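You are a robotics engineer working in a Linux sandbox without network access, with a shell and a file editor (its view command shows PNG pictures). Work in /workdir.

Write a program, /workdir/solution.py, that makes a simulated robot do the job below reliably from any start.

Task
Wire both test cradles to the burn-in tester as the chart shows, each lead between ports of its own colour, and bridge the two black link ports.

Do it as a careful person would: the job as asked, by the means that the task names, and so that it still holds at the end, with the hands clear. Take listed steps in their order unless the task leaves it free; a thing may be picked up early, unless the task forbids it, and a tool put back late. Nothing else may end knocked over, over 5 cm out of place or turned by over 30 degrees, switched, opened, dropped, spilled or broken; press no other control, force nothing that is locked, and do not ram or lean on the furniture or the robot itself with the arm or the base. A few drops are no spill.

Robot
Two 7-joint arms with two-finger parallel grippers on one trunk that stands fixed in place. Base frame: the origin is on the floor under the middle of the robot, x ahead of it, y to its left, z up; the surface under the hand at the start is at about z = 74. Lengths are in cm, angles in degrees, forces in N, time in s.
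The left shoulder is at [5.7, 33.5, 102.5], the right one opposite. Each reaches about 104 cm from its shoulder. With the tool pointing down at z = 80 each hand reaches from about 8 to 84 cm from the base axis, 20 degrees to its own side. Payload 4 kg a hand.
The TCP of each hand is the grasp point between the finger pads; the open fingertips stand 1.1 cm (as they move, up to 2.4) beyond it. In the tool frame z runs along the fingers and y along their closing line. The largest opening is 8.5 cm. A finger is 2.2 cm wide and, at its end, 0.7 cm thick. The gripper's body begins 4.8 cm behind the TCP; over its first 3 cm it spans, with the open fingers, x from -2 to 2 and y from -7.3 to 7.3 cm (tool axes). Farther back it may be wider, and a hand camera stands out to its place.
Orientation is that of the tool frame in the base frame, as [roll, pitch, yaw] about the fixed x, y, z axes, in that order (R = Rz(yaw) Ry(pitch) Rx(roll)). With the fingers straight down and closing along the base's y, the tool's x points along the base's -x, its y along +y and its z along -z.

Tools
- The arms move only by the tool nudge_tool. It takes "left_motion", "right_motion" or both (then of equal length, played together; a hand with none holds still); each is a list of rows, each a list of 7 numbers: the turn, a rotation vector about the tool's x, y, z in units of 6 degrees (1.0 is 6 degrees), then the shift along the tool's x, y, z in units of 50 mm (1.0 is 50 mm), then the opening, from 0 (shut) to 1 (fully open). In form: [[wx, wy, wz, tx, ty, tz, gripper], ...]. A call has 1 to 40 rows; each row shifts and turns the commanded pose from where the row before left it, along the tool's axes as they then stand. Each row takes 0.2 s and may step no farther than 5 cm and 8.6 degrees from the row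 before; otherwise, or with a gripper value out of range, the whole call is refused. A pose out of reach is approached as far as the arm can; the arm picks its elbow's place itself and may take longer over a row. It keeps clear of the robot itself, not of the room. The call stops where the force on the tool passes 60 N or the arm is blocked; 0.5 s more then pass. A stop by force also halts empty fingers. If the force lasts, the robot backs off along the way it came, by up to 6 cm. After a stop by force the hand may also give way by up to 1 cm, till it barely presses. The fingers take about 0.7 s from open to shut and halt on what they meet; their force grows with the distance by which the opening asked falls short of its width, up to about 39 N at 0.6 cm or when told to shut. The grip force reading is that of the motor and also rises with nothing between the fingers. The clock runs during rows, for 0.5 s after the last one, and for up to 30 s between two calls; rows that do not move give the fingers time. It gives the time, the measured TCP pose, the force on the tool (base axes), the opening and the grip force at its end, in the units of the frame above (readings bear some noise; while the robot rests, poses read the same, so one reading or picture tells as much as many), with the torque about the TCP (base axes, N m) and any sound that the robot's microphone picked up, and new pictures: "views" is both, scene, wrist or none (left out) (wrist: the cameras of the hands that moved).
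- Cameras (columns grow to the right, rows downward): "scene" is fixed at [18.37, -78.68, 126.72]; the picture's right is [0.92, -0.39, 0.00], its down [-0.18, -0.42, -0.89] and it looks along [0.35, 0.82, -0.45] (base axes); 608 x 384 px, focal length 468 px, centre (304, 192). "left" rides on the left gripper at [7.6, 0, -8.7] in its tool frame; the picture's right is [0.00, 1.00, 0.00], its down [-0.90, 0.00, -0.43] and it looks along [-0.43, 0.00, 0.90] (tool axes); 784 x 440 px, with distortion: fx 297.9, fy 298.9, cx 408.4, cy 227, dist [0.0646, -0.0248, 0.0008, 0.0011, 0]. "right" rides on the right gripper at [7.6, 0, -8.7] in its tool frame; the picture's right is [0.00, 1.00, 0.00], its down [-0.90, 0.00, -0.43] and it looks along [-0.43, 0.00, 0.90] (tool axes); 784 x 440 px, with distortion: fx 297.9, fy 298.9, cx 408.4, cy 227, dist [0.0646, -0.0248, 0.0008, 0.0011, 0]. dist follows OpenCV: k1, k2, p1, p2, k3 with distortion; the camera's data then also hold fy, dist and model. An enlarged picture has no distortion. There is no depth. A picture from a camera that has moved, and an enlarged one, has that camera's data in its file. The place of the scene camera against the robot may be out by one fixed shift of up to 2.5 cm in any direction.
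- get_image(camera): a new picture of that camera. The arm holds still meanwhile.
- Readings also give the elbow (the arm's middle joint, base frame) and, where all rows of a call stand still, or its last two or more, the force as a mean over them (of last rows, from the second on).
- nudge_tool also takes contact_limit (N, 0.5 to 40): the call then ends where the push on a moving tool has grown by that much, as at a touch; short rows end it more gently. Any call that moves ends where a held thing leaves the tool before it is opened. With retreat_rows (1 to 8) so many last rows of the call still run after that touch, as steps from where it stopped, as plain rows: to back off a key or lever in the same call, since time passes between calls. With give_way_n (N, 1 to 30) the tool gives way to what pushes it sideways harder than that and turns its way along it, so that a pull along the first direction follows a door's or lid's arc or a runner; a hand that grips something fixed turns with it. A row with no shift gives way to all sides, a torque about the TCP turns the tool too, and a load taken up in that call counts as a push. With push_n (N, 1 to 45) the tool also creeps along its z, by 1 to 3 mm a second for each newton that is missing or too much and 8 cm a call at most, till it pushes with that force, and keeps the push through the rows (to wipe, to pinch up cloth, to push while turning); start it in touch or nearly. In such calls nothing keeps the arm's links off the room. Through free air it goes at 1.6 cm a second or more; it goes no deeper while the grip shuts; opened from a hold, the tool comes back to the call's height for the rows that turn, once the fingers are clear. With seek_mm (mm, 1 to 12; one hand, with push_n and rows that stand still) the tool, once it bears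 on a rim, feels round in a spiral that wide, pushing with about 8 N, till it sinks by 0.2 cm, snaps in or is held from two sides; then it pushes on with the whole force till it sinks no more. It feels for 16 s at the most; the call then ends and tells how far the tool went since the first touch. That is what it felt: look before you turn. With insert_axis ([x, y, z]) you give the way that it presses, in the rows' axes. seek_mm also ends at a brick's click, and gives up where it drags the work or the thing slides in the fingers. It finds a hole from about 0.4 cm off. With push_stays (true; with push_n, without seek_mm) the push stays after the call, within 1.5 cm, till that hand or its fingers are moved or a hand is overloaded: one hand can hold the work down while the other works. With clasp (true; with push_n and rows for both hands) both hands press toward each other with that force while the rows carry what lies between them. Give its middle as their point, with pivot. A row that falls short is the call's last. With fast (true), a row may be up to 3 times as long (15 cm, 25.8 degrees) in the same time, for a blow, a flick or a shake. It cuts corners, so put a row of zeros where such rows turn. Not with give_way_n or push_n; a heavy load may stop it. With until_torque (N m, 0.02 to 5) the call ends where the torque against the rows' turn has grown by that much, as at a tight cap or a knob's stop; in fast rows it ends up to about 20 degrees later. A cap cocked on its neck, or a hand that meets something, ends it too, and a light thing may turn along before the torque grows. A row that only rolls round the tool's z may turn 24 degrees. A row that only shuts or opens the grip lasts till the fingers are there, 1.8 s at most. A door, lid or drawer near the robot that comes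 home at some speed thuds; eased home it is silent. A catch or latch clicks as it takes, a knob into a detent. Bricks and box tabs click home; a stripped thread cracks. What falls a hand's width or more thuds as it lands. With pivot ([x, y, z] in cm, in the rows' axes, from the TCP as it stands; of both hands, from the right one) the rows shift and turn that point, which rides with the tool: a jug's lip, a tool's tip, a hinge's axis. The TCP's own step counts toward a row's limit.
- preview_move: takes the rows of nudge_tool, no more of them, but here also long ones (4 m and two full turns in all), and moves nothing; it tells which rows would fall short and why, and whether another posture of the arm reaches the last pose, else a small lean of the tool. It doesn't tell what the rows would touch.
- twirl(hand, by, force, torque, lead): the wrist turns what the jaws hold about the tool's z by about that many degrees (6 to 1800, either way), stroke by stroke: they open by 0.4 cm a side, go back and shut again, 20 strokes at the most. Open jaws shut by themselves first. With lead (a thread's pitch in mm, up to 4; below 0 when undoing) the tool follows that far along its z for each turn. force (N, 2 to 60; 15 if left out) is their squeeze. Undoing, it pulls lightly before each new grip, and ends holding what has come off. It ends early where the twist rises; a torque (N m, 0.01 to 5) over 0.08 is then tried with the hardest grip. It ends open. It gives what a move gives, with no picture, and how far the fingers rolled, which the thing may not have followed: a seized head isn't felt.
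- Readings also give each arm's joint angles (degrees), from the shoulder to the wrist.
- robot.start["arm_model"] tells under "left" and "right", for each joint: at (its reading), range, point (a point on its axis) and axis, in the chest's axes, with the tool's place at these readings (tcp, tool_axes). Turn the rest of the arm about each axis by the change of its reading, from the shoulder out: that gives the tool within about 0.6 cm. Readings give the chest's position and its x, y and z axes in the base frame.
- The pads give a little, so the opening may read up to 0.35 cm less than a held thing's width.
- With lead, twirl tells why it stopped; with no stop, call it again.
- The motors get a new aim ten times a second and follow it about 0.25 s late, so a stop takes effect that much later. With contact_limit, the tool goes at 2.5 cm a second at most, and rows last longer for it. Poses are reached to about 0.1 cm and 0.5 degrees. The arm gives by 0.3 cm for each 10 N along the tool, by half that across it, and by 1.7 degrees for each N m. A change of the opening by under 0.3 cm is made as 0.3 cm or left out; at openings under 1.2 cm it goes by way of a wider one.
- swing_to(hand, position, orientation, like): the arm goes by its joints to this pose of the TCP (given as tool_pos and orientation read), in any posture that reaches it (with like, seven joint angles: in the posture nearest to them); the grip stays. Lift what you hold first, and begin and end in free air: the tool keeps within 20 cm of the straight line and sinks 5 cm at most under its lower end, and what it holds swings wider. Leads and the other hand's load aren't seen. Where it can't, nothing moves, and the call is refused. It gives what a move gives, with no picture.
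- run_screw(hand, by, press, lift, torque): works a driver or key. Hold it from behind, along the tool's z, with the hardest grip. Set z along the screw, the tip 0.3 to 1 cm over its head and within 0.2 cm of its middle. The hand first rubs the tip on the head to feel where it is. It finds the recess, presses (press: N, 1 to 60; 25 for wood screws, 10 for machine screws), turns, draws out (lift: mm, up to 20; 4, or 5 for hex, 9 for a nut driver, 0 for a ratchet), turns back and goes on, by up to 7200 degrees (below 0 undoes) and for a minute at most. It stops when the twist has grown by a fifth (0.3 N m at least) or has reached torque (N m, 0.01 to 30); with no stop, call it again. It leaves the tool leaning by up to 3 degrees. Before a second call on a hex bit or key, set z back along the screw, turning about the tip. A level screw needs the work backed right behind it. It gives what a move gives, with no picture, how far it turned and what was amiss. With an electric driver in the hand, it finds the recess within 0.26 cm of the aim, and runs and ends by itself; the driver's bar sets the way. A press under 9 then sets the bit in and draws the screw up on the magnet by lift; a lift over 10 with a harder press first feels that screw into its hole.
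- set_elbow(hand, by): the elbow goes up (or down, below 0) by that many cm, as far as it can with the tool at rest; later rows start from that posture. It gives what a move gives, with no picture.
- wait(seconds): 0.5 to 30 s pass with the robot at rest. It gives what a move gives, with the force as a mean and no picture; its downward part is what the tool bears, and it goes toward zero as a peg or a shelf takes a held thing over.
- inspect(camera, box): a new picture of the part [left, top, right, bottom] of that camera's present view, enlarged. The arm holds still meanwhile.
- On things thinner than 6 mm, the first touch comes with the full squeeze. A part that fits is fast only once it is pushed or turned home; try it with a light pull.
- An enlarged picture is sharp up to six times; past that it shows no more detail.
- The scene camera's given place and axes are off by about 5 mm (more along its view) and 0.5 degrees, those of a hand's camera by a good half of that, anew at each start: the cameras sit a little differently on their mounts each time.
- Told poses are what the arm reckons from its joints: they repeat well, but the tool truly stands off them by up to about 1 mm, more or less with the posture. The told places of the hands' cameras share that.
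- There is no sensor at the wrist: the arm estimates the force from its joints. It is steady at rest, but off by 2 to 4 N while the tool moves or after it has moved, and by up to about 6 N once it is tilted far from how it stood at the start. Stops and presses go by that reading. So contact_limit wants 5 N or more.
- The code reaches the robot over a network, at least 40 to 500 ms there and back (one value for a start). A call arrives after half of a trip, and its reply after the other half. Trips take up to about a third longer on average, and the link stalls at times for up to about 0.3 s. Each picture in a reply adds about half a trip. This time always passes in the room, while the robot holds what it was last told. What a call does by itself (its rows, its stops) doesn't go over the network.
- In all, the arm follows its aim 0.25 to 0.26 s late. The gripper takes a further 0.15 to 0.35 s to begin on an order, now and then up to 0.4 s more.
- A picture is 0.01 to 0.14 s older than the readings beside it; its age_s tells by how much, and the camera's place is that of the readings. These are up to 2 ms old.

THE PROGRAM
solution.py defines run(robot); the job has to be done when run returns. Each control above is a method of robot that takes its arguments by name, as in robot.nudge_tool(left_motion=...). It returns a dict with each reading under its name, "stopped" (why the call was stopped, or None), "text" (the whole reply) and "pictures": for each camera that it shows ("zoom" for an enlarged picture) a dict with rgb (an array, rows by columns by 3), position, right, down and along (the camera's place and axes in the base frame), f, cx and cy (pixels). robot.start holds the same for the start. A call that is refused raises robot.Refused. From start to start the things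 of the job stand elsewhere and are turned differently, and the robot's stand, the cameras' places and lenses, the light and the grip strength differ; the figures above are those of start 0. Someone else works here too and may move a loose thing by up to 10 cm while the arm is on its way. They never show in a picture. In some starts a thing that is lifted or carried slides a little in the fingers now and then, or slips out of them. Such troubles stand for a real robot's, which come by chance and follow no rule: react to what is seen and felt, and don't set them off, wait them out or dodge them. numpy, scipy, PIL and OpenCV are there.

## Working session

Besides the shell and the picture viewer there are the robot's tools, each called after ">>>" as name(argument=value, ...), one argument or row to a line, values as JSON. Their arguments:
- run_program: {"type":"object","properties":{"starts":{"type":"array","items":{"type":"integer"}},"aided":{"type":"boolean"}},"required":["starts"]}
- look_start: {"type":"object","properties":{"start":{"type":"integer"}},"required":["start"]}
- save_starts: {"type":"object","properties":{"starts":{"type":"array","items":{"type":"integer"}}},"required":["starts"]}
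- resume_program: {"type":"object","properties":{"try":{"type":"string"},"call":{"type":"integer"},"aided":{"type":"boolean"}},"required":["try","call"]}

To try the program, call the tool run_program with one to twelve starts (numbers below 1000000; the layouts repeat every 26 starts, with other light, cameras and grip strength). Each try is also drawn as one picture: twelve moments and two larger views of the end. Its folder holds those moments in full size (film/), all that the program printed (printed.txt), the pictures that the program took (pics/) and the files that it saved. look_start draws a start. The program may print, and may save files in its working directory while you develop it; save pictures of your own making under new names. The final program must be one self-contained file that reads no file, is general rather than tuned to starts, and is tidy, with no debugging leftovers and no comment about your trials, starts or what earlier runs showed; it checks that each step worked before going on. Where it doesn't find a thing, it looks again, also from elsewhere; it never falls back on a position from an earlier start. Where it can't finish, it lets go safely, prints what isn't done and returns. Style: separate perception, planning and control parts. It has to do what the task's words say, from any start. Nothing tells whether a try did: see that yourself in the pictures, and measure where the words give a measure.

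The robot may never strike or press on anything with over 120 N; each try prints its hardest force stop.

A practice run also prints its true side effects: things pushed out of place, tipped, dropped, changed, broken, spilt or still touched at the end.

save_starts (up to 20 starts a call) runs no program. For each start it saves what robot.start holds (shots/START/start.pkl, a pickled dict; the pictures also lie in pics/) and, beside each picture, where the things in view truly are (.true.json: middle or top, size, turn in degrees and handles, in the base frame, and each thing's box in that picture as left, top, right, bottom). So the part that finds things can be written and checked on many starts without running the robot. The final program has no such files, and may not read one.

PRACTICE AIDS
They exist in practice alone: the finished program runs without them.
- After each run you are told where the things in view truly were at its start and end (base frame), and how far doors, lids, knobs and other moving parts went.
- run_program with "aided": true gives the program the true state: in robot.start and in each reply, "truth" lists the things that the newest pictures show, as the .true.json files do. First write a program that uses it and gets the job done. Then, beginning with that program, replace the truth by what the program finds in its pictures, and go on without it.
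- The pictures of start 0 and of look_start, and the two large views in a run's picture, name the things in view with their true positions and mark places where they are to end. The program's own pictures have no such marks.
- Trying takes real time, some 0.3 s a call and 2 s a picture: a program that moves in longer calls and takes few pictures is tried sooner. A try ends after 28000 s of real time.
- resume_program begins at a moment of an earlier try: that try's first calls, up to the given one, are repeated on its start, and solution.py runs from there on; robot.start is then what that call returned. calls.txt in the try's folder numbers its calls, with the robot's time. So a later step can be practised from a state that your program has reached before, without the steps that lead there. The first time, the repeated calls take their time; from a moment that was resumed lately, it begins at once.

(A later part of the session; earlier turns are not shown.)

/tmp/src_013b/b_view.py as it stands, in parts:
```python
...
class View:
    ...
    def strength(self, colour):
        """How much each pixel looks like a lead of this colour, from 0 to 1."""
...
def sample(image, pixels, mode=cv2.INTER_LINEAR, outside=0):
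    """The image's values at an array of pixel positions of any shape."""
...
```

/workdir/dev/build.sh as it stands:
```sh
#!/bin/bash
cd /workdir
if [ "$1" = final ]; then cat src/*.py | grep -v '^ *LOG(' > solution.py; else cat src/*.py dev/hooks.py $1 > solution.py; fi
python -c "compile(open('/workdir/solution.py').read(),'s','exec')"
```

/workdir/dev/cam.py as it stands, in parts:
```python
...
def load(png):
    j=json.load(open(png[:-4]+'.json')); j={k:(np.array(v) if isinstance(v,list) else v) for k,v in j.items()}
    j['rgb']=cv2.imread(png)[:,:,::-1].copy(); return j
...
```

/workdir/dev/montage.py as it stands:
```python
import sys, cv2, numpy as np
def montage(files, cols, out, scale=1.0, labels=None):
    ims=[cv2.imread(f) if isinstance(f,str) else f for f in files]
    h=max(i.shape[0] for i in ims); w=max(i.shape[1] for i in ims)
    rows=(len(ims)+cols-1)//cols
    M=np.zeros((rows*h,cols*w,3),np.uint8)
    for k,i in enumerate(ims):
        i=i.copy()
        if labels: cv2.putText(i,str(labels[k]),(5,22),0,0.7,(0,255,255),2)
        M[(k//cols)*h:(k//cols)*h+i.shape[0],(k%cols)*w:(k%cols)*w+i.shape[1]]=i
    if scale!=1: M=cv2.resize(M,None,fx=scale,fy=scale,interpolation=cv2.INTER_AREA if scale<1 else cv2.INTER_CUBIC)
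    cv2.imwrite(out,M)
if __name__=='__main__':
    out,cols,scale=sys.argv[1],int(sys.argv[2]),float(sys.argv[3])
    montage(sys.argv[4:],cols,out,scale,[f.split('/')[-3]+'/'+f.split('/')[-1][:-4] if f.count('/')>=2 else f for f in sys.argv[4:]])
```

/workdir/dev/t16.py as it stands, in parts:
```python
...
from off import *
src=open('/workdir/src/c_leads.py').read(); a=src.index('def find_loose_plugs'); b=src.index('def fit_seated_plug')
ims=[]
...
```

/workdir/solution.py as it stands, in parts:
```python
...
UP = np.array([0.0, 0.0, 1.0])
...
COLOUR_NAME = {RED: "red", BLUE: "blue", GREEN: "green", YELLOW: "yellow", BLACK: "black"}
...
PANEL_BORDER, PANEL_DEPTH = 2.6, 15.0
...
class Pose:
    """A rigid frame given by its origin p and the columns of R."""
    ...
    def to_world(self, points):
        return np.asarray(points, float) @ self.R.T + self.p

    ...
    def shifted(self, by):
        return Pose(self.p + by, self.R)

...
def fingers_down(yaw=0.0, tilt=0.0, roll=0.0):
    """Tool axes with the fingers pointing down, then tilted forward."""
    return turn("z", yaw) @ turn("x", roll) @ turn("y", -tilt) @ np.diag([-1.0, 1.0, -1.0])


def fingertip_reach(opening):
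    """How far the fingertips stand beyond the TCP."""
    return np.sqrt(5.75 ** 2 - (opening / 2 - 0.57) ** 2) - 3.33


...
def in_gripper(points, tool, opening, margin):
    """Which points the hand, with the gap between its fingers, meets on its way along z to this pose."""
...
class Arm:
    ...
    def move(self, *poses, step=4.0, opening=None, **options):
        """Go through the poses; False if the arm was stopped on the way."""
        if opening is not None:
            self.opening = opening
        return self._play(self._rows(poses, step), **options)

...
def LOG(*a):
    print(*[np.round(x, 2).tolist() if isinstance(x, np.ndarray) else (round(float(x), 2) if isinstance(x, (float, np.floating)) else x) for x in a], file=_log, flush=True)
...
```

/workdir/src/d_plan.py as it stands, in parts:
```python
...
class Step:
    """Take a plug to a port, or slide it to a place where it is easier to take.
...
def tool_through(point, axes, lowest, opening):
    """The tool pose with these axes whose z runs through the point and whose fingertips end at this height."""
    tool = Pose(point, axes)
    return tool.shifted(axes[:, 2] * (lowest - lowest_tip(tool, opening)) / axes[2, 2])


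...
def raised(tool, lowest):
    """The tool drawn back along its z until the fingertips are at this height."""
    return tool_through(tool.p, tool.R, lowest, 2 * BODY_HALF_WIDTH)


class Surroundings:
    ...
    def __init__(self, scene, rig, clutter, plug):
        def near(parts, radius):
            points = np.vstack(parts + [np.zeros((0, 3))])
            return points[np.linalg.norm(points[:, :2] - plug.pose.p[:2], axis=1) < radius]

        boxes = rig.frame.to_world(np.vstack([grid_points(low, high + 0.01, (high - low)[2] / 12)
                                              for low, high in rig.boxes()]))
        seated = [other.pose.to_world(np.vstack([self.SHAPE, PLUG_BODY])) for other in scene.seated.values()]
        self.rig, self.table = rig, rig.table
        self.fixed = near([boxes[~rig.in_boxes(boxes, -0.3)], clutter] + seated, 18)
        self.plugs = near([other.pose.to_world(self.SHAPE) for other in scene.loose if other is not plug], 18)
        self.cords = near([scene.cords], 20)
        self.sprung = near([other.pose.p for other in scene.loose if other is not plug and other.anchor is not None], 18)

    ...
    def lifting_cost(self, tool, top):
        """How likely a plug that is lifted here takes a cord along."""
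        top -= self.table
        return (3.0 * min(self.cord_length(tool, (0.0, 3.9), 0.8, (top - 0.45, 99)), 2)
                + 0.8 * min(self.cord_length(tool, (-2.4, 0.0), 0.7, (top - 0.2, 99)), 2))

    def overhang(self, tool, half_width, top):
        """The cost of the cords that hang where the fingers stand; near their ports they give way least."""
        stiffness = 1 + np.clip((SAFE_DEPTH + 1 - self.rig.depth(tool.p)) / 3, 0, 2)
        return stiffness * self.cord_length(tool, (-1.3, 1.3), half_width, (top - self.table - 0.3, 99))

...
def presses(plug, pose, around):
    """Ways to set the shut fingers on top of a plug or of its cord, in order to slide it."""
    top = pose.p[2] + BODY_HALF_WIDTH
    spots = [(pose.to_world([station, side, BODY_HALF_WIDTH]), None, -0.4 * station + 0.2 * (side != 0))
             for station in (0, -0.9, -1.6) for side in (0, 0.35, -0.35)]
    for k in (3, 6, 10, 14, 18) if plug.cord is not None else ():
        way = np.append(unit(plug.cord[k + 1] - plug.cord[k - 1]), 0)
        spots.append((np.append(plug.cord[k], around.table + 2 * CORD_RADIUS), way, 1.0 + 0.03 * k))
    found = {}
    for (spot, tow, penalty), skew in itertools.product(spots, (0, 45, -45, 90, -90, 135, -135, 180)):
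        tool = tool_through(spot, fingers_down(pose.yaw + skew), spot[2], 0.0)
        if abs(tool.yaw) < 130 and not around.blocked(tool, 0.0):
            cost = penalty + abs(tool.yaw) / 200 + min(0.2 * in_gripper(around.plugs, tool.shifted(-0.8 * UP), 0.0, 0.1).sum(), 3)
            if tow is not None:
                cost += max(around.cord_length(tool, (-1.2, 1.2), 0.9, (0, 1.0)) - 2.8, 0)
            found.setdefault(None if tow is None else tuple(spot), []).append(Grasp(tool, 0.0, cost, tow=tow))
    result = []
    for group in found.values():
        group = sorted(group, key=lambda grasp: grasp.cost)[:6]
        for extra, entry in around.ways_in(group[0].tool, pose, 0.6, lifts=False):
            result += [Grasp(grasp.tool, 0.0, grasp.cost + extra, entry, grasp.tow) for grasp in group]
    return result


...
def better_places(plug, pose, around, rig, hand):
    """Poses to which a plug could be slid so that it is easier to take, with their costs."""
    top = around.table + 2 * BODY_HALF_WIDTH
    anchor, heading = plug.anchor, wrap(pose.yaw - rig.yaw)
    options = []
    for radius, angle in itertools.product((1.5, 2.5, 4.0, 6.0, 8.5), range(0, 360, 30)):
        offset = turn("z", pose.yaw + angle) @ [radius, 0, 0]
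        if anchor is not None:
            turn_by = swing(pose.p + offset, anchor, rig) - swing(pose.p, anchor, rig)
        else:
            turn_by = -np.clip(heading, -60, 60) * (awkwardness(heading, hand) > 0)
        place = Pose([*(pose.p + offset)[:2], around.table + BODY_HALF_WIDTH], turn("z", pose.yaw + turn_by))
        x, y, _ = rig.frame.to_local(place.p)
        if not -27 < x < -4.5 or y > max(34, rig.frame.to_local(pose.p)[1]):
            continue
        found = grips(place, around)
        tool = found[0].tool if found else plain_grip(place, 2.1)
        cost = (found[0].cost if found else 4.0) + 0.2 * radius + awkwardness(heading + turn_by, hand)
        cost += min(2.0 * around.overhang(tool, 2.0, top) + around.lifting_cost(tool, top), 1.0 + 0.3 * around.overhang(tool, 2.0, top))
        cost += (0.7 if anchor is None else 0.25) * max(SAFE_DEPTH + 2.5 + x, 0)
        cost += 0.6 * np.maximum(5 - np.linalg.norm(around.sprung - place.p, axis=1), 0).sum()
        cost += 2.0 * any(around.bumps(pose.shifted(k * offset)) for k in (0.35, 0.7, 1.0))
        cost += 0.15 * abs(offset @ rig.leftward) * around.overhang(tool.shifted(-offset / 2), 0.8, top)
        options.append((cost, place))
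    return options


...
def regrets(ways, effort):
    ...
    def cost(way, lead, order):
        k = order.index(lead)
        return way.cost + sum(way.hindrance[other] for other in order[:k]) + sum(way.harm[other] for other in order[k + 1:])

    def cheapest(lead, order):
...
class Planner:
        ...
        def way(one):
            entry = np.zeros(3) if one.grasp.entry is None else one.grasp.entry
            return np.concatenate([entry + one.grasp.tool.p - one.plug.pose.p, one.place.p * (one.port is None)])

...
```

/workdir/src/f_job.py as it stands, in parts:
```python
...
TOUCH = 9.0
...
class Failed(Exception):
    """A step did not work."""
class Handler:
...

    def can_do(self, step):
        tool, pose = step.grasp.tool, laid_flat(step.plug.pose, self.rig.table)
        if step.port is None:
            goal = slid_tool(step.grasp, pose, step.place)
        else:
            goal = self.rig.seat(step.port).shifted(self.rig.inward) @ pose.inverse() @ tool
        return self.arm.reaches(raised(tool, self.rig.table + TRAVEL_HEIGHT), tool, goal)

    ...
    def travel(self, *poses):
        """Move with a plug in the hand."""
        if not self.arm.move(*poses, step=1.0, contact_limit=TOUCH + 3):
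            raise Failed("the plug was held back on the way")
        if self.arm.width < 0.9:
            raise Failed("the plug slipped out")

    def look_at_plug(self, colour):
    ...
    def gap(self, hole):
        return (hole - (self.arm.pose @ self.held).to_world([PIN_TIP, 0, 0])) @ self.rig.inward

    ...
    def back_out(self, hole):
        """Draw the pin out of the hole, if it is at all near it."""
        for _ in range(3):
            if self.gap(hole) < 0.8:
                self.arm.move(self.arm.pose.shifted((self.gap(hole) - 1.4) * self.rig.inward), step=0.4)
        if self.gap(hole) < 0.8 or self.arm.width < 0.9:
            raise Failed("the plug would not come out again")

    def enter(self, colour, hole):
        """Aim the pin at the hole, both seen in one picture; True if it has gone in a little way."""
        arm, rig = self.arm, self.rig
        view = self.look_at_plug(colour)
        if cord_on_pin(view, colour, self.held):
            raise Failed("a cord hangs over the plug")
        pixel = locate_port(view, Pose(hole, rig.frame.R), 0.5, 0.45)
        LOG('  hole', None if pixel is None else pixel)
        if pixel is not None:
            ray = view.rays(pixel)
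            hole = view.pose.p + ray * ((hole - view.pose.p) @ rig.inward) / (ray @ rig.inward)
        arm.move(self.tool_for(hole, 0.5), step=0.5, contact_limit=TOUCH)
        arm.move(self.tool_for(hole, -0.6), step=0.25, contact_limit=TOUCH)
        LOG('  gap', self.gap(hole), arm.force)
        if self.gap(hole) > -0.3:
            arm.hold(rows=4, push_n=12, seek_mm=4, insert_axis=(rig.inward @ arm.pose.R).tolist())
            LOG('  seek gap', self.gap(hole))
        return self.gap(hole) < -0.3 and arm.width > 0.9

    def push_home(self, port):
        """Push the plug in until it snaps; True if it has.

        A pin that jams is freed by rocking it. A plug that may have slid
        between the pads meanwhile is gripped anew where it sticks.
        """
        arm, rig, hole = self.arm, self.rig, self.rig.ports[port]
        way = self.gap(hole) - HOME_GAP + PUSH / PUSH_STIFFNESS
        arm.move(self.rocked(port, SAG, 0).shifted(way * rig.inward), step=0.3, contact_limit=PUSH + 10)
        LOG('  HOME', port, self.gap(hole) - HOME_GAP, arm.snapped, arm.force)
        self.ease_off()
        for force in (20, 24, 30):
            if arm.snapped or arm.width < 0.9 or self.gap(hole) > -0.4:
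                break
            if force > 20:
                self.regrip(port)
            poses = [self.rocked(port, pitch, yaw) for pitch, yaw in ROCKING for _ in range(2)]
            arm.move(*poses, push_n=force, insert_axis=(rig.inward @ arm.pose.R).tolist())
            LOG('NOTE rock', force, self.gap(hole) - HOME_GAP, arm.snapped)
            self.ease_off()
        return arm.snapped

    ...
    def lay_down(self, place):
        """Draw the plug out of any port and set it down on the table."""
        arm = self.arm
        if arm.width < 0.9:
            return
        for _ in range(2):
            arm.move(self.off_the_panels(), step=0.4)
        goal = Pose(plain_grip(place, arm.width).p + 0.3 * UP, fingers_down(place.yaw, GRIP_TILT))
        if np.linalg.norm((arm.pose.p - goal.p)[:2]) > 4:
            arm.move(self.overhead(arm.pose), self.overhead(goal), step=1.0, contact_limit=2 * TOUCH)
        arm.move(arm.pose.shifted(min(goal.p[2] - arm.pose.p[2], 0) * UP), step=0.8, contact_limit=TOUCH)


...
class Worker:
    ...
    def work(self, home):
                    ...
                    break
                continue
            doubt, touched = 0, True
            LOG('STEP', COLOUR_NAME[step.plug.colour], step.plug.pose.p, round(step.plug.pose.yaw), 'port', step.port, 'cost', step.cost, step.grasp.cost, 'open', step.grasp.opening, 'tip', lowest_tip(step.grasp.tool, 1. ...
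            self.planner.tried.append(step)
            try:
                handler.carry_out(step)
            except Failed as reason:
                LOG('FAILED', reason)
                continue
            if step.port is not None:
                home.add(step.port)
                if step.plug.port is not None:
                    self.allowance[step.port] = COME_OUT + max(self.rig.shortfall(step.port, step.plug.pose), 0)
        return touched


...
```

View /workdir/runs/025_start134/film.png

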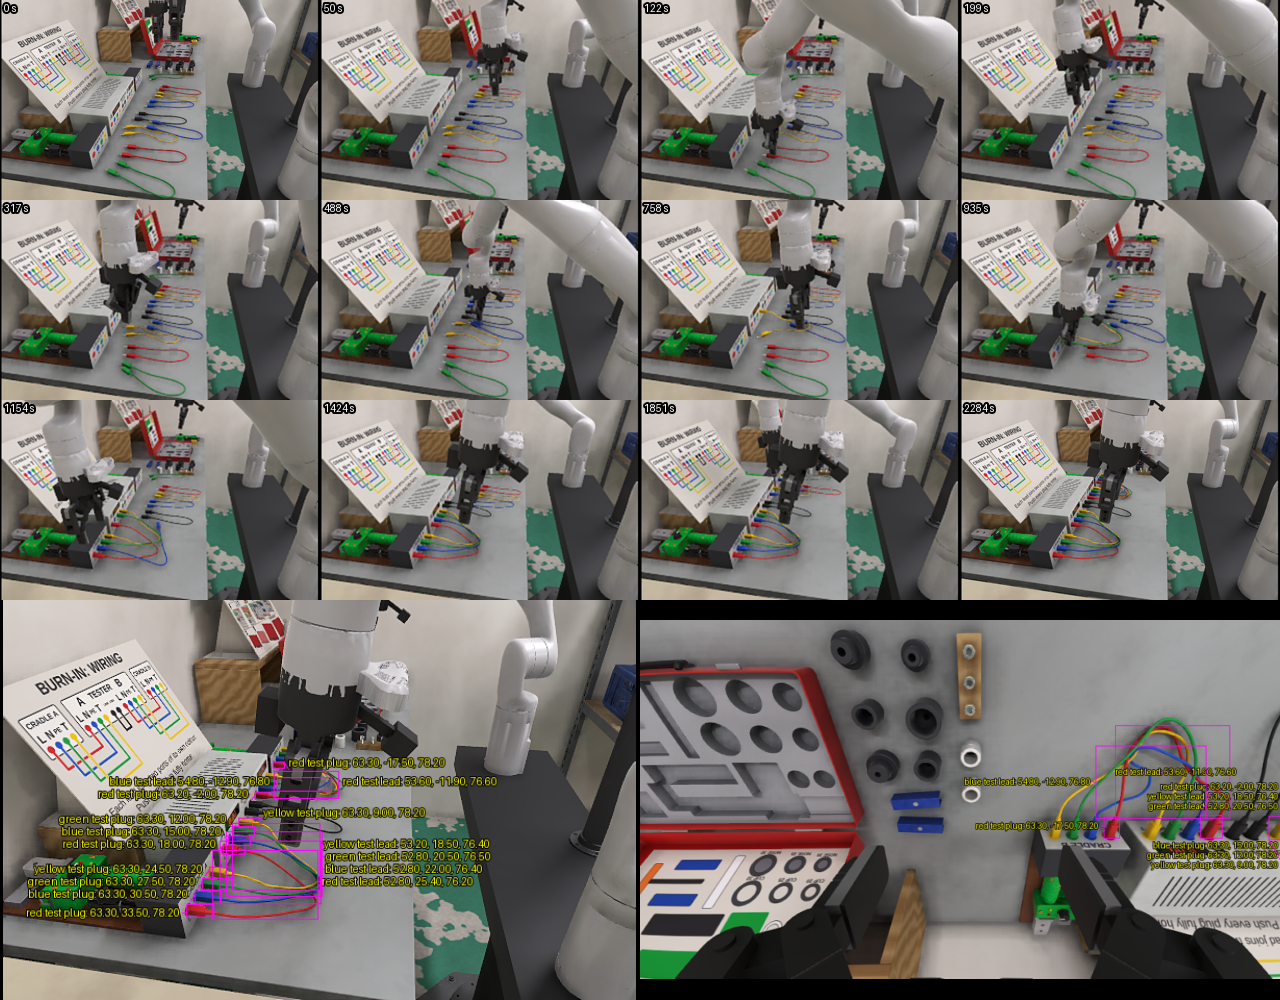

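```bash
cd /workdir && python - <<'EOF'
import json
print(json.load(open('shots/0/pics/000_scene.true.json')) if 0 else '')
import glob
from PIL import Image
ims=[]
for s in range(26):
    j=json.load(open(f'shots/{s}/pics/000_scene.json'))
    print(s, j.get('position'), end='; ')
EOF
ls runs/025_start134/pics | head -5; ls runs/0*/pics -d | wc -l; ls dev | tr '\n' ' '; ls view | tr '\n' ' '
```

```text
0 [18.37, -78.68, 126.72]; 1 [4.41, -67.64, 107.58]; 2 [15.16, 71.65, 110.07]; 3 [2.94, -76.35, 106.18]; 4 [8.4, -70.27, 120.02]; 5 [3.52, 72.83, 109.56]; 6 [20.22, -71.63, 114.75]; 7 [9.21, -55.8, 118.47]; 8 [13.98, -71.97, 105.64]; 9 [-0.45, 65.92, 124.71]; 10 [-4.25, -67.92, 123.13]; 11 [27.48, 87.72, 123.55]; 12 [15.85, 76.28, 107.46]; 13 [25.86, -68.73, 124.97]; 14 [12.72, -92.14, 134.17]; 15 [8.4, 70.56, 117.4]; 16 [21.71, 73.25, 105.33]; 17 [7.57, -68.85, 110.51]; 18 [4.68, 64.03, 111.71]; 19 [21.91, 81.26, 112.42]; 20 [3.61, -69.35, 109.73]; 21 [14.18, -70.5, 112.55]; 22 [25.39, -77.58, 125.72]; 23 [2.26, 70.19, 109.08]; 24 [12.62, 73.82, 117.99]; 25 [41.71, 78.33, 124.53]; 000_left.json
000_left.png
000_right.json
000_right.png
000_scene.json
66
base.py build.sh call.py cam.py ctx_013_start119.py ctx_013_start127.py ctx_013_start128.py hooks.py lg.sh montage.py off.py pick.py show.sh story.py sum.py t1.py t10.py t11.py t12.py t13.py t14.py t15.py t16.py t17.py t18.py t19.py t2.py t20.py t21.py t22.py t3.py t4.py t5.py t6.py t7.py t8.py t9.py x1.py x2.py x3.py x4.py m1.png m2.png 
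```

```bash
cd /workdir && python - <<'EOF'
import json, numpy as np, cv2, glob, re
# rectified look at the chart from the scene camera's end picture of one run for each layout
tiles=[]
for L in range(26):
    j=json.load(open(f'shots/{L}/pics/000_scene.json'))
    im=cv2.imread(f'shots/{L}/pics/000_scene.png')
    if L==0: print(j)
    t=json.load(open(f'shots/{L}/pics/000_scene.true.json'))
    if L==0: print(str(t)[:600])
    tiles.append(im)
EOF
ls runs/025_start134/pics | sed -n 1,14p
```

```text
{'position': [18.37, -78.68, 126.72], 'right': [0.9201, -0.3918, 0.0], 'down': [-0.1769, -0.4154, -0.8923], 'along': [0.3496, 0.8209, -0.4515], 'f': 467.7, 'cx': 304.0, 'cy': 192.0, 'age_s': 0.084}
{'time_s': 0.0, 'things': [{'name': 'red test lead', 'centre': [44.5, 19.9, 74.4], 'corners': [[52.7, 19.1, 74.6], [53.2, 23.2, 74.6], [37.0, 19.8, 74.2], [37.8, 17.2, 74.2]], 'top_z': 74.7, 'box': [215, 184, 280, 208]}, {'name': 'red test plug', 'centre': [55.9, 23.7, 74.6], 'size': [1.3, 1.3, 5.5], 'yaw': -80.0, 'tilt': 90, 'foot_top_z': [74.0, 75.3], 'box': [275, 178, 294, 186]}, {'name': 'red test plug', 'centre': [55.4, 19.5, 74.6], 'size': [1.3, 1.3, 5.5], 'yaw': -82.0, 'tilt': 90, 'foot_top_z': [74.0, 75.3], 'box': [279, 185, 299, 193]}, {'name': 'blue test lead', 'centre': [42.6, 7.6, 
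000_left.json
000_left.png
000_right.json
000_right.png
000_scene.json
000_scene.png
005_left.json
005_left.png
008_left.json
008_left.png
010_left.json
010_left.png
013_left.json
013_left.png
```

```bash
cd /workdir && python - <<'EOF'
import json, numpy as np, cv2, glob, re
tiles=[]
for L in range(26):
    j=json.load(open(f'shots/{L}/pics/000_scene.json'))
    im=cv2.imread(f'shots/{L}/pics/000_scene.png')
    runs=[d for d in glob.glob('runs/0*_start*') if int(d.split('start')[-1])%26==L and glob.glob(d+'/log.txt')]
    c=None
    for d in sorted(runs)[::-1]:
        m=re.search(r'CAL \[.*?\] \[(.*?), (.*?), (.*?)\]',open(d+'/log.txt').read())
        if m: c=np.array([float(x) for x in m.groups()]); break
    if c is None: print('none',L); continue
    W,H=300,210
    u,v=np.meshgrid(np.linspace(22,-22,W),np.linspace(30,0,H))
    P=np.stack([c[0]+14+v*0.5,c[1]+u,c[2]+9+v*0.87],-1)-j['position']
    x=P@j['right'];y=P@j['down'];z=P@j['along']
    t=cv2.remap(im,(x/z*j['f']+j['cx']).astype('f4'),(y/z*j['f']+j['cy']).astype('f4'),cv2.INTER_CUBIC)
    cv2.putText(t,str(L),(3,16),0,0.6,(0,0,255),2); tiles.append(t)
while len(tiles)%6: tiles.append(np.zeros_like(tiles[0]))
cv2.imwrite('view/m1.png',np.vstack([np.hstack(tiles[i:i+6]) for i in range(0,len(tiles),6)]))
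EOF
```

```text
(no output)
```

View /workdir/view/m1.png

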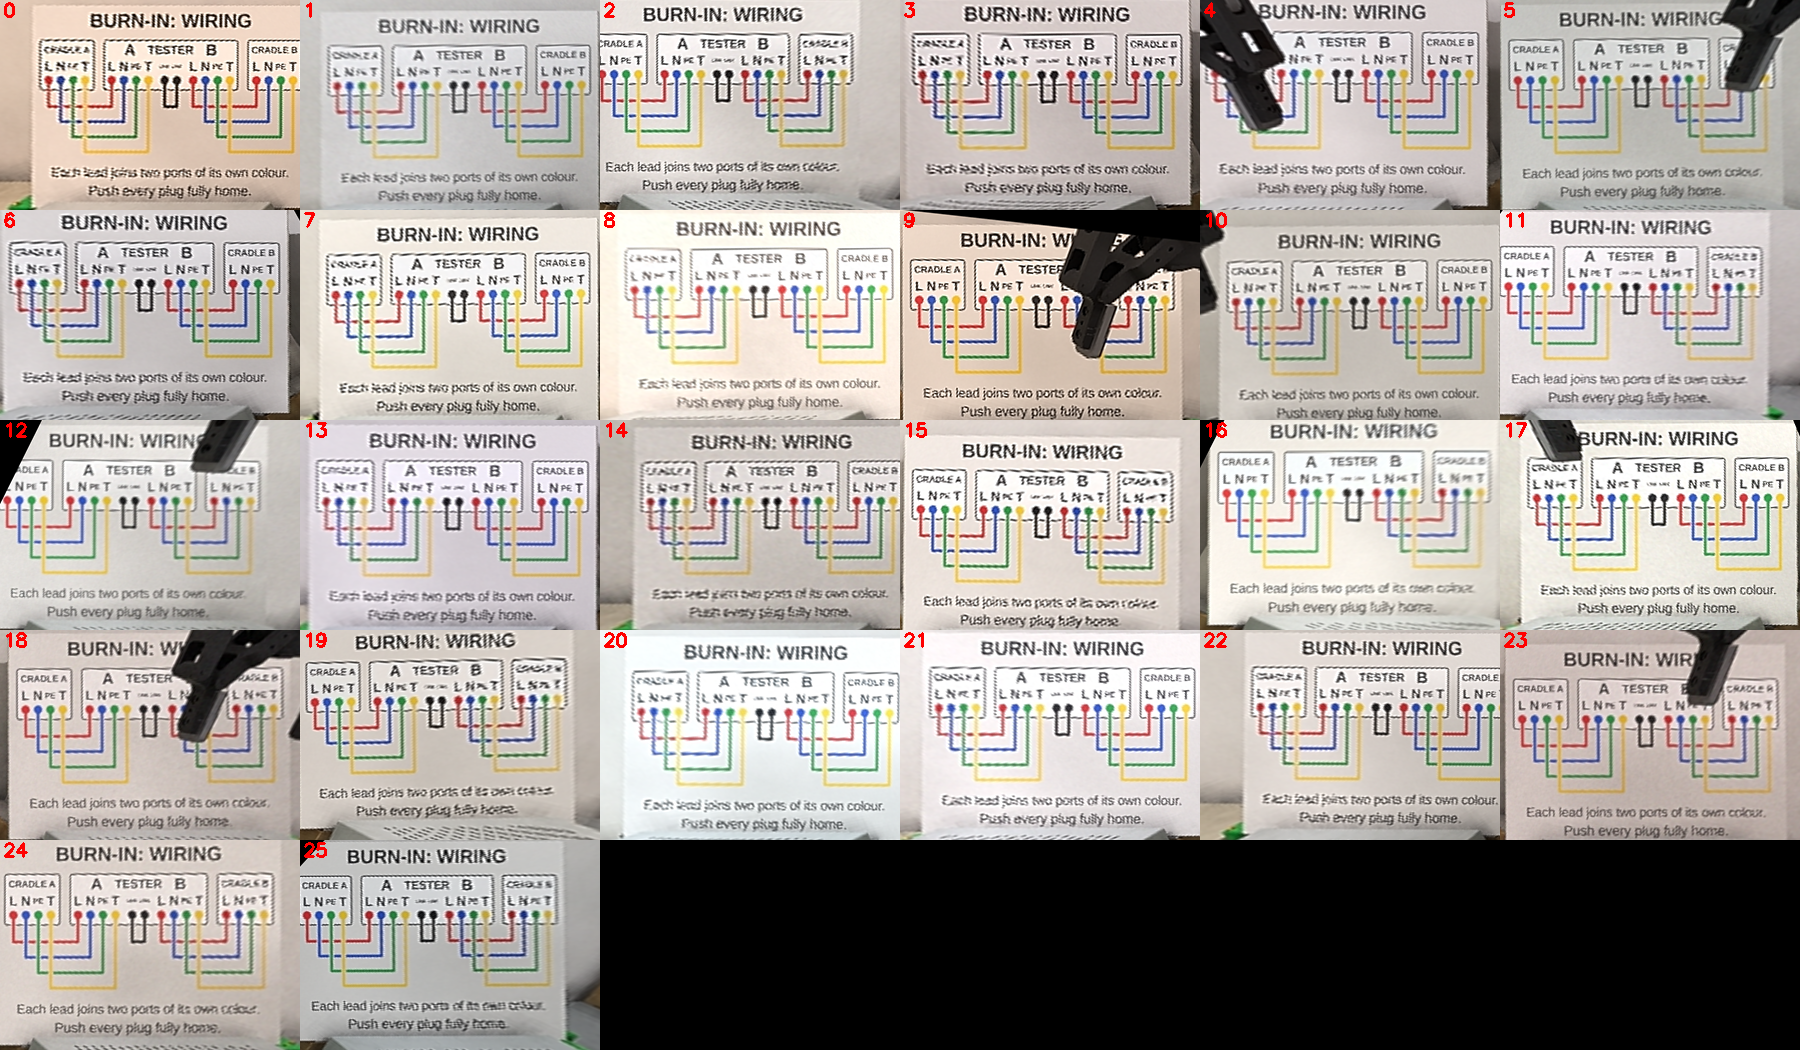

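```bash
cd /workdir && for s in 131 132 137; do echo "== $s"; grep -n -B7 "FAILED the plug was held back" runs/025_start$s/log.txt | cut -c1-290; done
```

```text
== 131
211-   mv l t 525.1 2 {} [47.8, 19.74, 78.1] [-179.8, 10.1, 176.7] F [-0.1, -0.9, 0.2] w 2.64 j7 92.5 []
212-  ready 75 q 1.0 [-0.02, 0.02, -0.0] 0.3
213-   mv l t 527.7 4 {'contact_limit': 9.0} [48.0, 19.7, 76.67] [179.8, 10.3, 177.1] F [0.6, -2.3, -0.5] w 2.64 j7 90.7 []
214-   mv l t 529.7 2 {} [48.01, 19.73, 76.71] [179.8, 10.4, 177.2] F [0.7, -2.3, -0.3] w 1.33 j7 90.7 []
215-   mv l t 533.8 8 {'contact_limit': 12.0} [46.84, 19.8, 83.61] [179.8, 10.4, 177.2] F [-0.6, -2.3, -3.1] w 0.0 j7 94.5 ['stopped in row 8 (left hand): the held thing left the tool; the commanded pose is now the measured one']
216-   mv l t 535.6 2 {} [46.84, 19.81, 83.62] [179.8, 10.4, 177.2] F [-0.6, -2.4, -3.2] w 1.61 j7 94.5 []
217-   mv l t 541.4 13 {'contact_limit': 9.0} [44.68, 19.84, 95.5] [179.8, 10.4, 177.2] F [0.5, -2.0, -3.9] w 1.61 j7 102.3 []
218:FAILED the plug was held back on the way
== 132
433-   mv l t 986.5 5 {} [46.75, 17.08, 86.11] [-177.8, 10.3, -118.0] F [11.4, 1.4, -5.4] w 1.96 j7 69.8 []
434-NOTE snag [46.53, 17.05, 84.71] [3.6, -0.1, -1.7]
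435-   mv l t 988.2 10 {'contact_limit': 9.0} [47.22, 17.13, 87.1] [-177.2, 10.8, -117.5] F [10.3, 0.1, -5.7] w 1.96 j7 69.7 ["stopped in row 3 (left hand): the force on the tool changed by as much as was asked; the commanded pose now lies on the row's line, as far along as the tool got"]
436-   mv l t 990.0 5 {} [47.57, 17.23, 88.41] [-176.8, 11.0, -117.2] F [17.3, 1.4, -11.4] w 1.89 j7 70.5 []
437-NOTE snag [47.22, 17.13, 87.1] [7.0, 1.3, -5.7]
438-   mv l t 993.9 9 {'contact_limit': 9.0} [52.42, 18.07, 85.35] [-178.0, 10.3, -118.2] F [-1.2, 1.0, -0.5] w 1.89 j7 75.3 []
439-   mv l t 998.8 11 {'contact_limit': 9.0} [51.27, 16.53, 95.62] [-177.9, 10.3, -118.2] F [0.1, 0.9, 0.2] w 1.89 j7 78.9 []
440:FAILED the plug was held back on the way
--
772-   mv r t 1783.3 2 {} [54.12, -17.99, 78.11] [-179.9, 9.8, 158.4] F [-1.4, -1.2, -1.6] w 2.6 j7 97.3 []
773-  ready 272 q 1.0 [0.08, -0.05, 0.0] 0.61
774-   mv r t 1785.4 4 {'contact_limit': 9.0} [54.38, -18.08, 76.74] [-179.6, 10.3, 159.3] F [-3.3, -1.7, -2.8] w 2.6 j7 96.3 []
775-   mv r t 1787.2 2 {} [54.37, -18.1, 76.75] [-179.7, 10.3, 159.3] F [-3.3, -1.7, -2.7] w 1.33 j7 96.3 []
776-   mv r t 1789.6 8 {'contact_limit': 12.0} [53.8, -17.91, 80.67] [-179.6, 10.3, 159.3] F [-1.9, -2.4, -2.5] w 0.0 j7 99.4 ['stopped in row 5 (right hand): the held thing left the tool; the commanded pose is now the measured one']
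777-   mv r t 1791.2 2 {} [53.79, -17.9, 80.67] [-179.6, 10.3, 159.3] F [-2.2, -2.4, -2.3] w 1.6 j7 99.4 []
778-   mv r t 1798.1 16 {'contact_limit': 9.0} [51.26, -16.84, 95.63] [-179.7, 10.3, 159.3] F [-2.2, -2.5, -2.4] w 1.6 j7 110.1 []
779:FAILED the plug was held back on the way
== 137
205-   mv l t 462.1 2 {} [55.59, 26.12, 76.93] [179.9, 10.2, -126.1] F [2.3, -0.6, 5.9] w 1.39 j7 77.5 []
206-   mv l t 467.0 10 {'contact_limit': 12.0} [54.36, 23.45, 83.16] [-179.3, 10.2, -126.2] F [7.8, -0.3, -0.9] w 1.36 j7 79.1 ["stopped in row 10 (left hand): the force on the tool changed by as much as was asked; the commanded pose now lies on the row's line, as far along as the tool got
207-   mv l t 468.1 1 {} [54.36, 23.44, 83.16] [-179.3, 10.2, -126.2] F [7.6, -0.4, -0.8] w 1.36 j7 79.1 []
208-   mv l t 469.2 1 {} [54.37, 23.46, 83.16] [-179.3, 10.2, -126.2] F [7.6, 0.0, -0.9] w 1.36 j7 79.1 []
209-   mv l t 472.5 8 {'contact_limit': 9.0} [54.28, 23.47, 77.21] [-179.3, 10.3, -126.2] F [2.9, -0.6, 3.1] w 1.36 j7 73.7 []
210-   mv l t 474.0 2 {} [54.08, 23.52, 77.12] [-179.3, 10.2, -126.3] F [1.6, -0.2, 1.6] w 1.92 j7 73.5 []
211-   mv l t 482.5 19 {'contact_limit': 9.0} [52.0, 20.93, 95.66] [-179.3, 10.3, -126.3] F [-0.4, 0.0, 1.0] w 1.92 j7 85.0 []
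212:FAILED the plug was held back on the way
```

```bash
cd /workdir && awk '/^SCENE 82 /,/^SCENE 93 /' runs/025_start137/log.txt | cut -c1-250; cat dev/pick.py | head -30
```

```text
SCENE 82 cpu 5.29 wall 70680 blu(54.4,13.9,0.8|3 q0.99) blu(55.7,2.0,0.7|-8 q0.98) blu(55.1,18.0,0.7|4 q0.91) blu(50.5,-4.7,0.7|-22 q0.88) gre(50.6,37.6,0.7|8 q0.99) gre(50.9,41.7,0.7|8 q0.98) yel(57.3,-6.1,0.6|2 q0.90 single)
OUT
  plan cpu 1.81 1384
STEP blue [54.44, 13.92, 74.77] 3 port 5 cost 0.0 0.0 open 2.6 tip 0.15 entry None place [52.44, 13.81, 74.65] tow False rank 0
   mv l t 571.5 4 {} [51.74, 13.85, 87.5] [-179.9, 10.0, -176.9] F [0.1, 1.6, 2.3] w 2.6 j7 118.5 []
   mv l t 576.1 10 {'contact_limit': 9.0} [53.27, 13.77, 78.1] [-179.9, 9.9, -176.8] F [-0.3, 2.2, 2.2] w 2.6 j7 111.1 []
   mv l t 577.5 2 {} [53.28, 13.79, 78.13] [-179.9, 10.0, -176.9] F [-0.1, 2.2, 2.4] w 2.6 j7 111.1 []
  ready 88 q 1.0 [0.05, -0.02, -0.0] -0.18
   mv l t 579.9 4 {'contact_limit': 9.0} [53.6, 13.82, 76.65] [179.7, 10.2, -176.9] F [1.3, 1.5, 3.2] w 2.6 j7 109.6 []
   mv l t 581.6 2 {} [53.62, 13.85, 76.69] [179.7, 10.3, -176.9] F [1.4, 1.5, 3.5] w 1.28 j7 109.6 []
   mv l t 585.4 8 {'contact_limit': 12.0} [52.42, 13.78, 83.62] [179.7, 10.2, -176.9] F [0.9, 2.0, 1.8] w 1.28 j7 114.9 []
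  sight 89 q 0.75 [-0.04, -0.04, -0.01] [-0.01, -0.15, 0.04]
   mv l t 593.9 19 {'contact_limit': 12.0} [64.59, 20.0, 80.25] [-179.9, 10.4, 179.9] F [0.1, 0.9, 1.4] w 1.28 j7 134.6 []
  sight 90 q 0.6 [-0.81, -0.22, -0.65] [-0.1, 10.92, 0.37]
  hole [398.64, 294.4]
   mv l t 596.4 3 {'contact_limit': 9.0} [65.45, 20.16, 80.88] [179.8, 20.8, 179.4] F [-2.2, 2.1, 0.9] w 1.28 j7 122.1 []
   mv l t 597.9 5 {'contact_limit': 9.0} [65.45, 20.18, 80.87] [179.8, 20.8, 179.5] F [-1.5, 1.7, 1.9] w 1.28 j7 122.0 ["stopped in row 3 (left hand): the force on the tool changed by as much as was asked; the commanded pose now lies on the row's lin
  gap 0.63 [-1.5, 1.7, 1.9]
   mv l t 615.4 4 {'push_n': 12, 'seek_mm': 4, 'insert_axis': [-0.9348019639493519, 0.005882976940563868, 0.3551206538329636]} [65.46, 20.13, 80.86] [179.7, 20.4, 179.9] F [-8.4, 4.8, 1.8] w 1.28 j7 122.3 ['the left tool went since the first touch: [
  seek gap 0.64
   mv l t 616.7 2 {} [65.16, 20.07, 81.02] [179.7, 20.9, 179.6] F [0.2, 0.9, 4.0] w 1.28 j7 121.5 []
  sight 91 q 0.36 [-0.49, -0.06, -0.33] [-0.25, 13.44, 0.48]
  hole None
   mv l t 619.1 1 {'contact_limit': 9.0} [65.44, 20.13, 80.81] [-180.0, 21.1, 179.7] F [-2.2, 1.8, 4.1] w 1.28 j7 121.4 []
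   mv l t 620.7 5 {'contact_limit': 9.0} [65.45, 20.13, 80.86] [179.9, 20.8, 179.7] F [-1.0, 0.1, 2.5] w 1.28 j7 122.0 ["stopped in row 4 (left hand): the force on the tool changed by as much as was asked; the commanded pose now lies on the row's lin
  gap 0.63 [-1.0, 0.1, 2.5]
   mv l t 638.2 4 {'push_n': 12, 'seek_mm': 4, 'insert_axis': [-0.9348195107478134, 0.0030121575483019747, 0.35511041836606655]} [65.46, 20.06, 80.82] [179.9, 20.3, 179.7] F [-7.3, 2.9, 2.7] w 1.28 j7 122.7 ['the left tool went since the first touch:
  seek gap 0.64
   mv l t 639.5 2 {} [65.2, 19.89, 81.11] [179.8, 21.0, 179.1] F [2.9, 2.5, 2.2] w 1.28 j7 121.7 []
  sight 92 q 0.41 [0.42, -0.0, -0.74] [-0.17, 19.38, 0.29]
   mv l t 641.9 3 {} [64.07, 19.94, 81.18] [179.8, 21.0, 179.1] F [1.2, 0.7, 4.4] w 1.28 j7 120.1 []
   mv l t 643.0 1 {} [64.07, 19.94, 81.13] [179.8, 21.0, 179.2] F [1.2, 0.9, 4.3] w 1.28 j7 120.1 []
   mv l t 650.5 17 {'contact_limit': 18.0} [51.62, 13.66, 83.52] [-180.0, 9.8, -176.5] F [0.6, 1.2, 1.9] w 1.28 j7 114.3 []
   mv l t 654.0 9 {'contact_limit': 9.0} [51.62, 13.67, 77.03] [-180.0, 9.8, -176.5] F [1.7, 1.9, 2.4] w 1.28 j7 107.4 []
   mv l t 655.8 2 {} [51.64, 13.68, 77.08] [-180.0, 9.8, -176.5] F [1.6, 1.8, 2.5] w 1.89 j7 107.5 []
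   mv l t 664.3 19 {'contact_limit': 9.0} [48.4, 13.53, 95.58] [-180.0, 9.9, -176.5] F [-0.4, 1.2, 2.3] w 1.89 j7 122.7 []
FAILED the plug has turned in the fingers
   mv l t 666.2 3 {} [46.57, 19.51, 93.99] [-179.6, -4.9, 179.6] F [-0.6, 1.9, 3.1] w 8.52 j7 139.6 []
   mv l t 669.2 6 {} [48.66, 2.48, 93.93] [179.7, -5.0, -179.8] F [1.3, 2.3, 2.6] w 8.52 j7 124.8 []
   mv l t 671.8 6 {} [63.56, 10.47, 93.97] [179.8, -5.2, -179.9] F [1.6, 0.4, 1.8] w 8.52 j7 145.1 []
   mv l t 674.7 6 {} [62.7, 27.43, 93.95] [-179.9, -4.7, 179.5] F [1.5, 0.1, 1.8] w 8.52 j7 156.6 []
   mv l t 677.4 6 {} [64.64, 44.51, 93.86] [-179.9, -5.3, 179.9] F [1.0, 0.4, 1.0] w 8.52 j7 174.6 []
   mv l t 680.1 6 {} [48.54, 36.52, 93.96] [-180.0, -4.6, 180.0] F [0.8, 1.5, 1.3] w 8.52 j7 160.0 []
SCENE 93 cpu 2.93 wall 70835 blu(55.7,2.0,0.7|-7 q0.99) blu(53.6,13.2,0.7|-21 q0.98) blu(60.1,19.3,0.7|-12 q0.95) blu(50.5,-4.8,0.7|-22 q0.90) gre(50.6,37.7,0.7|7 q0.98) gre(50.9,41.8,0.7|7 q0.97) yel(57.3,-6.1,0.6|2 q0.90 single)
import sys,glob
sys.path.insert(0,'/workdir/dev')
from montage import montage
# pick.py cols scale run:idx,idx ...
files=[];lab=[]
for a in sys.argv[3:]:
    run,idx=a.split(':'); fs=[f for f in sorted(glob.glob(f'/workdir/runs/{run}/pics/*.png'),key=lambda f:(int(f.split('/')[-1].split('_')[0]),f)) if '/000_' not in f]
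    for i in idx.split(','):
        ii=range(int(i.split('~')[0]),int(i.split('~')[1])+1) if '~' in i else [int(i)]
        for j in ii: files.append(fs[j]); lab.append(f'{run[4:]}:{j}')
montage(files,int(sys.argv[1]),'/workdir/view/m1.png',float(sys.argv[2]),lab)
```

```bash
cd /workdir && cp -r src /tmp/src_025 && python - <<'EOF'
import re
def sub(f,a,b):
    s=open(f).read(); assert s.count(a)==1,(f,a); open(f,'w').write(s.replace(a,b))
sub('src/f_job.py','''        if not self.arm.move(*poses, step=1.0, contact_limit=TOUCH + 3):
            raise Failed("the plug was held back on the way")
        if self.arm.width < 0.9:
            raise Failed("the plug slipped out")
''','''        free = self.arm.move(*poses, step=1.0, contact_limit=TOUCH + 3)
        if self.is_empty():
            raise Failed("the plug slipped out")
        if not free:
            raise Failed("the plug was held back on the way")
''')
sub('src/f_job.py','''    def can_do(self, step):
''','''    def is_empty(self):
        return self.arm.width < 0.9

    def can_do(self, step):
''')
sub('src/f_job.py','if self.gap(hole) < 0.8 or self.arm.width < 0.9:','if self.gap(hole) < 0.8 or self.is_empty():')
sub('src/f_job.py','return self.gap(hole) < -0.3 and arm.width > 0.9','return self.gap(hole) < -0.3 and not self.is_empty()')
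sub('src/f_job.py','if arm.snapped or arm.width < 0.9 or self.gap(hole) > -0.4:','if arm.snapped or self.is_empty() or self.gap(hole) > -0.4:')
sub('src/f_job.py','''        if arm.width < 0.9:
            return
''','''        if self.is_empty():
            return
''')
sub('src/f_job.py','''                LOG('FAILED', reason)
''','''                LOG('FAILED', reason)
                print(f"Looking again for the {COLOUR_NAME[step.plug.colour]} plug: {reason}.")
''')
sub('src/d_plan.py','''            cost = penalty + abs(tool.yaw) / 200 + min(0.2 * in_gripper(around.plugs, tool.shifted(-0.8 * UP), 0.0, 0.1).sum(), 3)
''','''            grazed = in_gripper(around.plugs, tool.shifted(-0.8 * UP), 0.0, 0.1).sum()
            cost = penalty + abs(tool.yaw) / 200 + min(0.2 * grazed, 3)
''')
sub('src/d_plan.py','''        cost += min(2.0 * around.overhang(tool, 2.0, top) + around.lifting_cost(tool, top), 1.0 + 0.3 * around.overhang(tool, 2.0, top))
''','''        overhang = around.overhang(tool, 2.0, top)
        cost += min(2.0 * overhang + around.lifting_cost(tool, top), 1.0 + 0.3 * overhang)
''')
EOF
dev/build.sh final; awk 'length>120{print FNR": "length": "$0}' solution.py; dev/build.sh
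```

```text
295: 121:             yield np.array([0, span.min() - PANEL_BORDER, 0]), np.array([PANEL_DEPTH, span.max() + PANEL_BORDER, height])
600: 125:     steps = sum(sample(view.strength(colour), pixels - gap * outward) - sample(view.strength(colour), pixels + gap * outward)
704: 121:     maps = [np.where(view.labels > 0, view.labels, cv2.dilate(view.labels, np.ones((3, 3), np.uint8))) for view in views]
865: 121:         self.sprung = near([other.pose.p for other in scene.loose if other is not plug and other.anchor is not None], 18)
905: 123:         for radius, angle in itertools.product((1.2, 2.0, 3.0, 4.2, 5.5) if straight > 0.8 else (2.0,), range(0, 360, 30)):
937: 122:     return tool_through(raised(tool, top).to_world([0, 0, fingertip_reach(0.0)]), fingers_down(tool.yaw), top + 0.15, 0.0)
1118: 124:         return way.cost + sum(way.hindrance[other] for other in order[:k]) + sum(way.harm[other] for other in order[k + 1:])
1174: 121:             yield from (Step(plug, grasp, cost + extra + grasp.cost, None, place) for extra, place in chosen[grasp.tool])
1361: 123:         free = arm.move(*[start] * 6, Pose([*goal.p[:2], start.p[2]], goal.R), step=0.4, push_n=8, contact_limit=2 * TOUCH)
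```

```bash
cd /workdir && python - <<'EOF'
def sub(f,a,b):
    s=open(f).read(); assert s.count(a)==1,(f,a); open(f,'w').write(s.replace(a,b))
sub('src/b_view.py','''            yield np.array([0, span.min() - PANEL_BORDER, 0]), np.array([PANEL_DEPTH, span.max() + PANEL_BORDER, height])
''','''            yield (np.array([0, span.min() - PANEL_BORDER, 0]),
                   np.array([PANEL_DEPTH, span.max() + PANEL_BORDER, height]))
''')
sub('src/c_leads.py','''    steps = sum(sample(view.strength(colour), pixels - gap * outward) - sample(view.strength(colour), pixels + gap * outward)
''','''    strength = view.strength(colour)
    steps = sum(sample(strength, pixels - gap * outward) - sample(strength, pixels + gap * outward)
''')
sub('src/c_leads.py','''    maps = [np.where(view.labels > 0, view.labels, cv2.dilate(view.labels, np.ones((3, 3), np.uint8))) for view in views]
''','''    maps = [np.where(view.labels > 0, view.labels, cv2.dilate(view.labels, np.ones((3, 3), np.uint8)))
            for view in views]
''')
sub('src/d_plan.py','''        self.plugs = near([other.pose.to_world(self.SHAPE) for other in scene.loose if other is not plug], 18)
''','''        self.plugs = near([other.pose.to_world(self.SHAPE) for other in others], 18)
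''')
sub('src/d_plan.py','''        self.sprung = near([other.pose.p for other in scene.loose if other is not plug and other.anchor is not None], 18)
''','''        self.sprung = near([other.pose.p for other in others if other.anchor is not None], 18)
''')
sub('src/d_plan.py','''        self.rig, self.table = rig, rig.table
''','''        others = [other for other in scene.loose if other is not plug]
        self.rig, self.table = rig, rig.table
''')
sub('src/d_plan.py','''        for radius, angle in itertools.product((1.2, 2.0, 3.0, 4.2, 5.5) if straight > 0.8 else (2.0,), range(0, 360, 30)):
''','''        radii = (1.2, 2.0, 3.0, 4.2, 5.5) if straight > 0.8 else (2.0,)
        for radius, angle in itertools.product(radii, range(0, 360, 30)):
''')
sub('src/d_plan.py','''    return tool_through(raised(tool, top).to_world([0, 0, fingertip_reach(0.0)]), fingers_down(tool.yaw), top + 0.15, 0.0)
''','''    tip = raised(tool, top).to_world([0, 0, fingertip_reach(0.0)])
    return tool_through(tip, fingers_down(tool.yaw), top + 0.15, 0.0)
''')
sub('src/d_plan.py','''        k = order.index(lead)
        return way.cost + sum(way.hindrance[other] for other in order[:k]) + sum(way.harm[other] for other in order[k + 1:])
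''','''        before, after = order[:order.index(lead)], order[order.index(lead) + 1:]
        return way.cost + sum(way.hindrance[other] for other in before) + sum(way.harm[other] for other in after)
''')
sub('src/d_plan.py','''            yield from (Step(plug, grasp, cost + extra + grasp.cost, None, place) for extra, place in chosen[grasp.tool])
''','''            for extra, place in chosen[grasp.tool]:
                yield Step(plug, grasp, cost + extra + grasp.cost, None, place)
''')
sub('src/f_job.py','''        free = arm.move(*[start] * 6, Pose([*goal.p[:2], start.p[2]], goal.R), step=0.4, push_n=8, contact_limit=2 * TOUCH)
''','''        goal = Pose([*goal.p[:2], start.p[2]], goal.R)
        free = arm.move(*[start] * 6, goal, step=0.4, push_n=8, contact_limit=2 * TOUCH)
''')
EOF
dev/build.sh final; awk 'length>120{print FNR": "length": "$0}' solution.py; dev/build.sh
```

```text
(no output)
```

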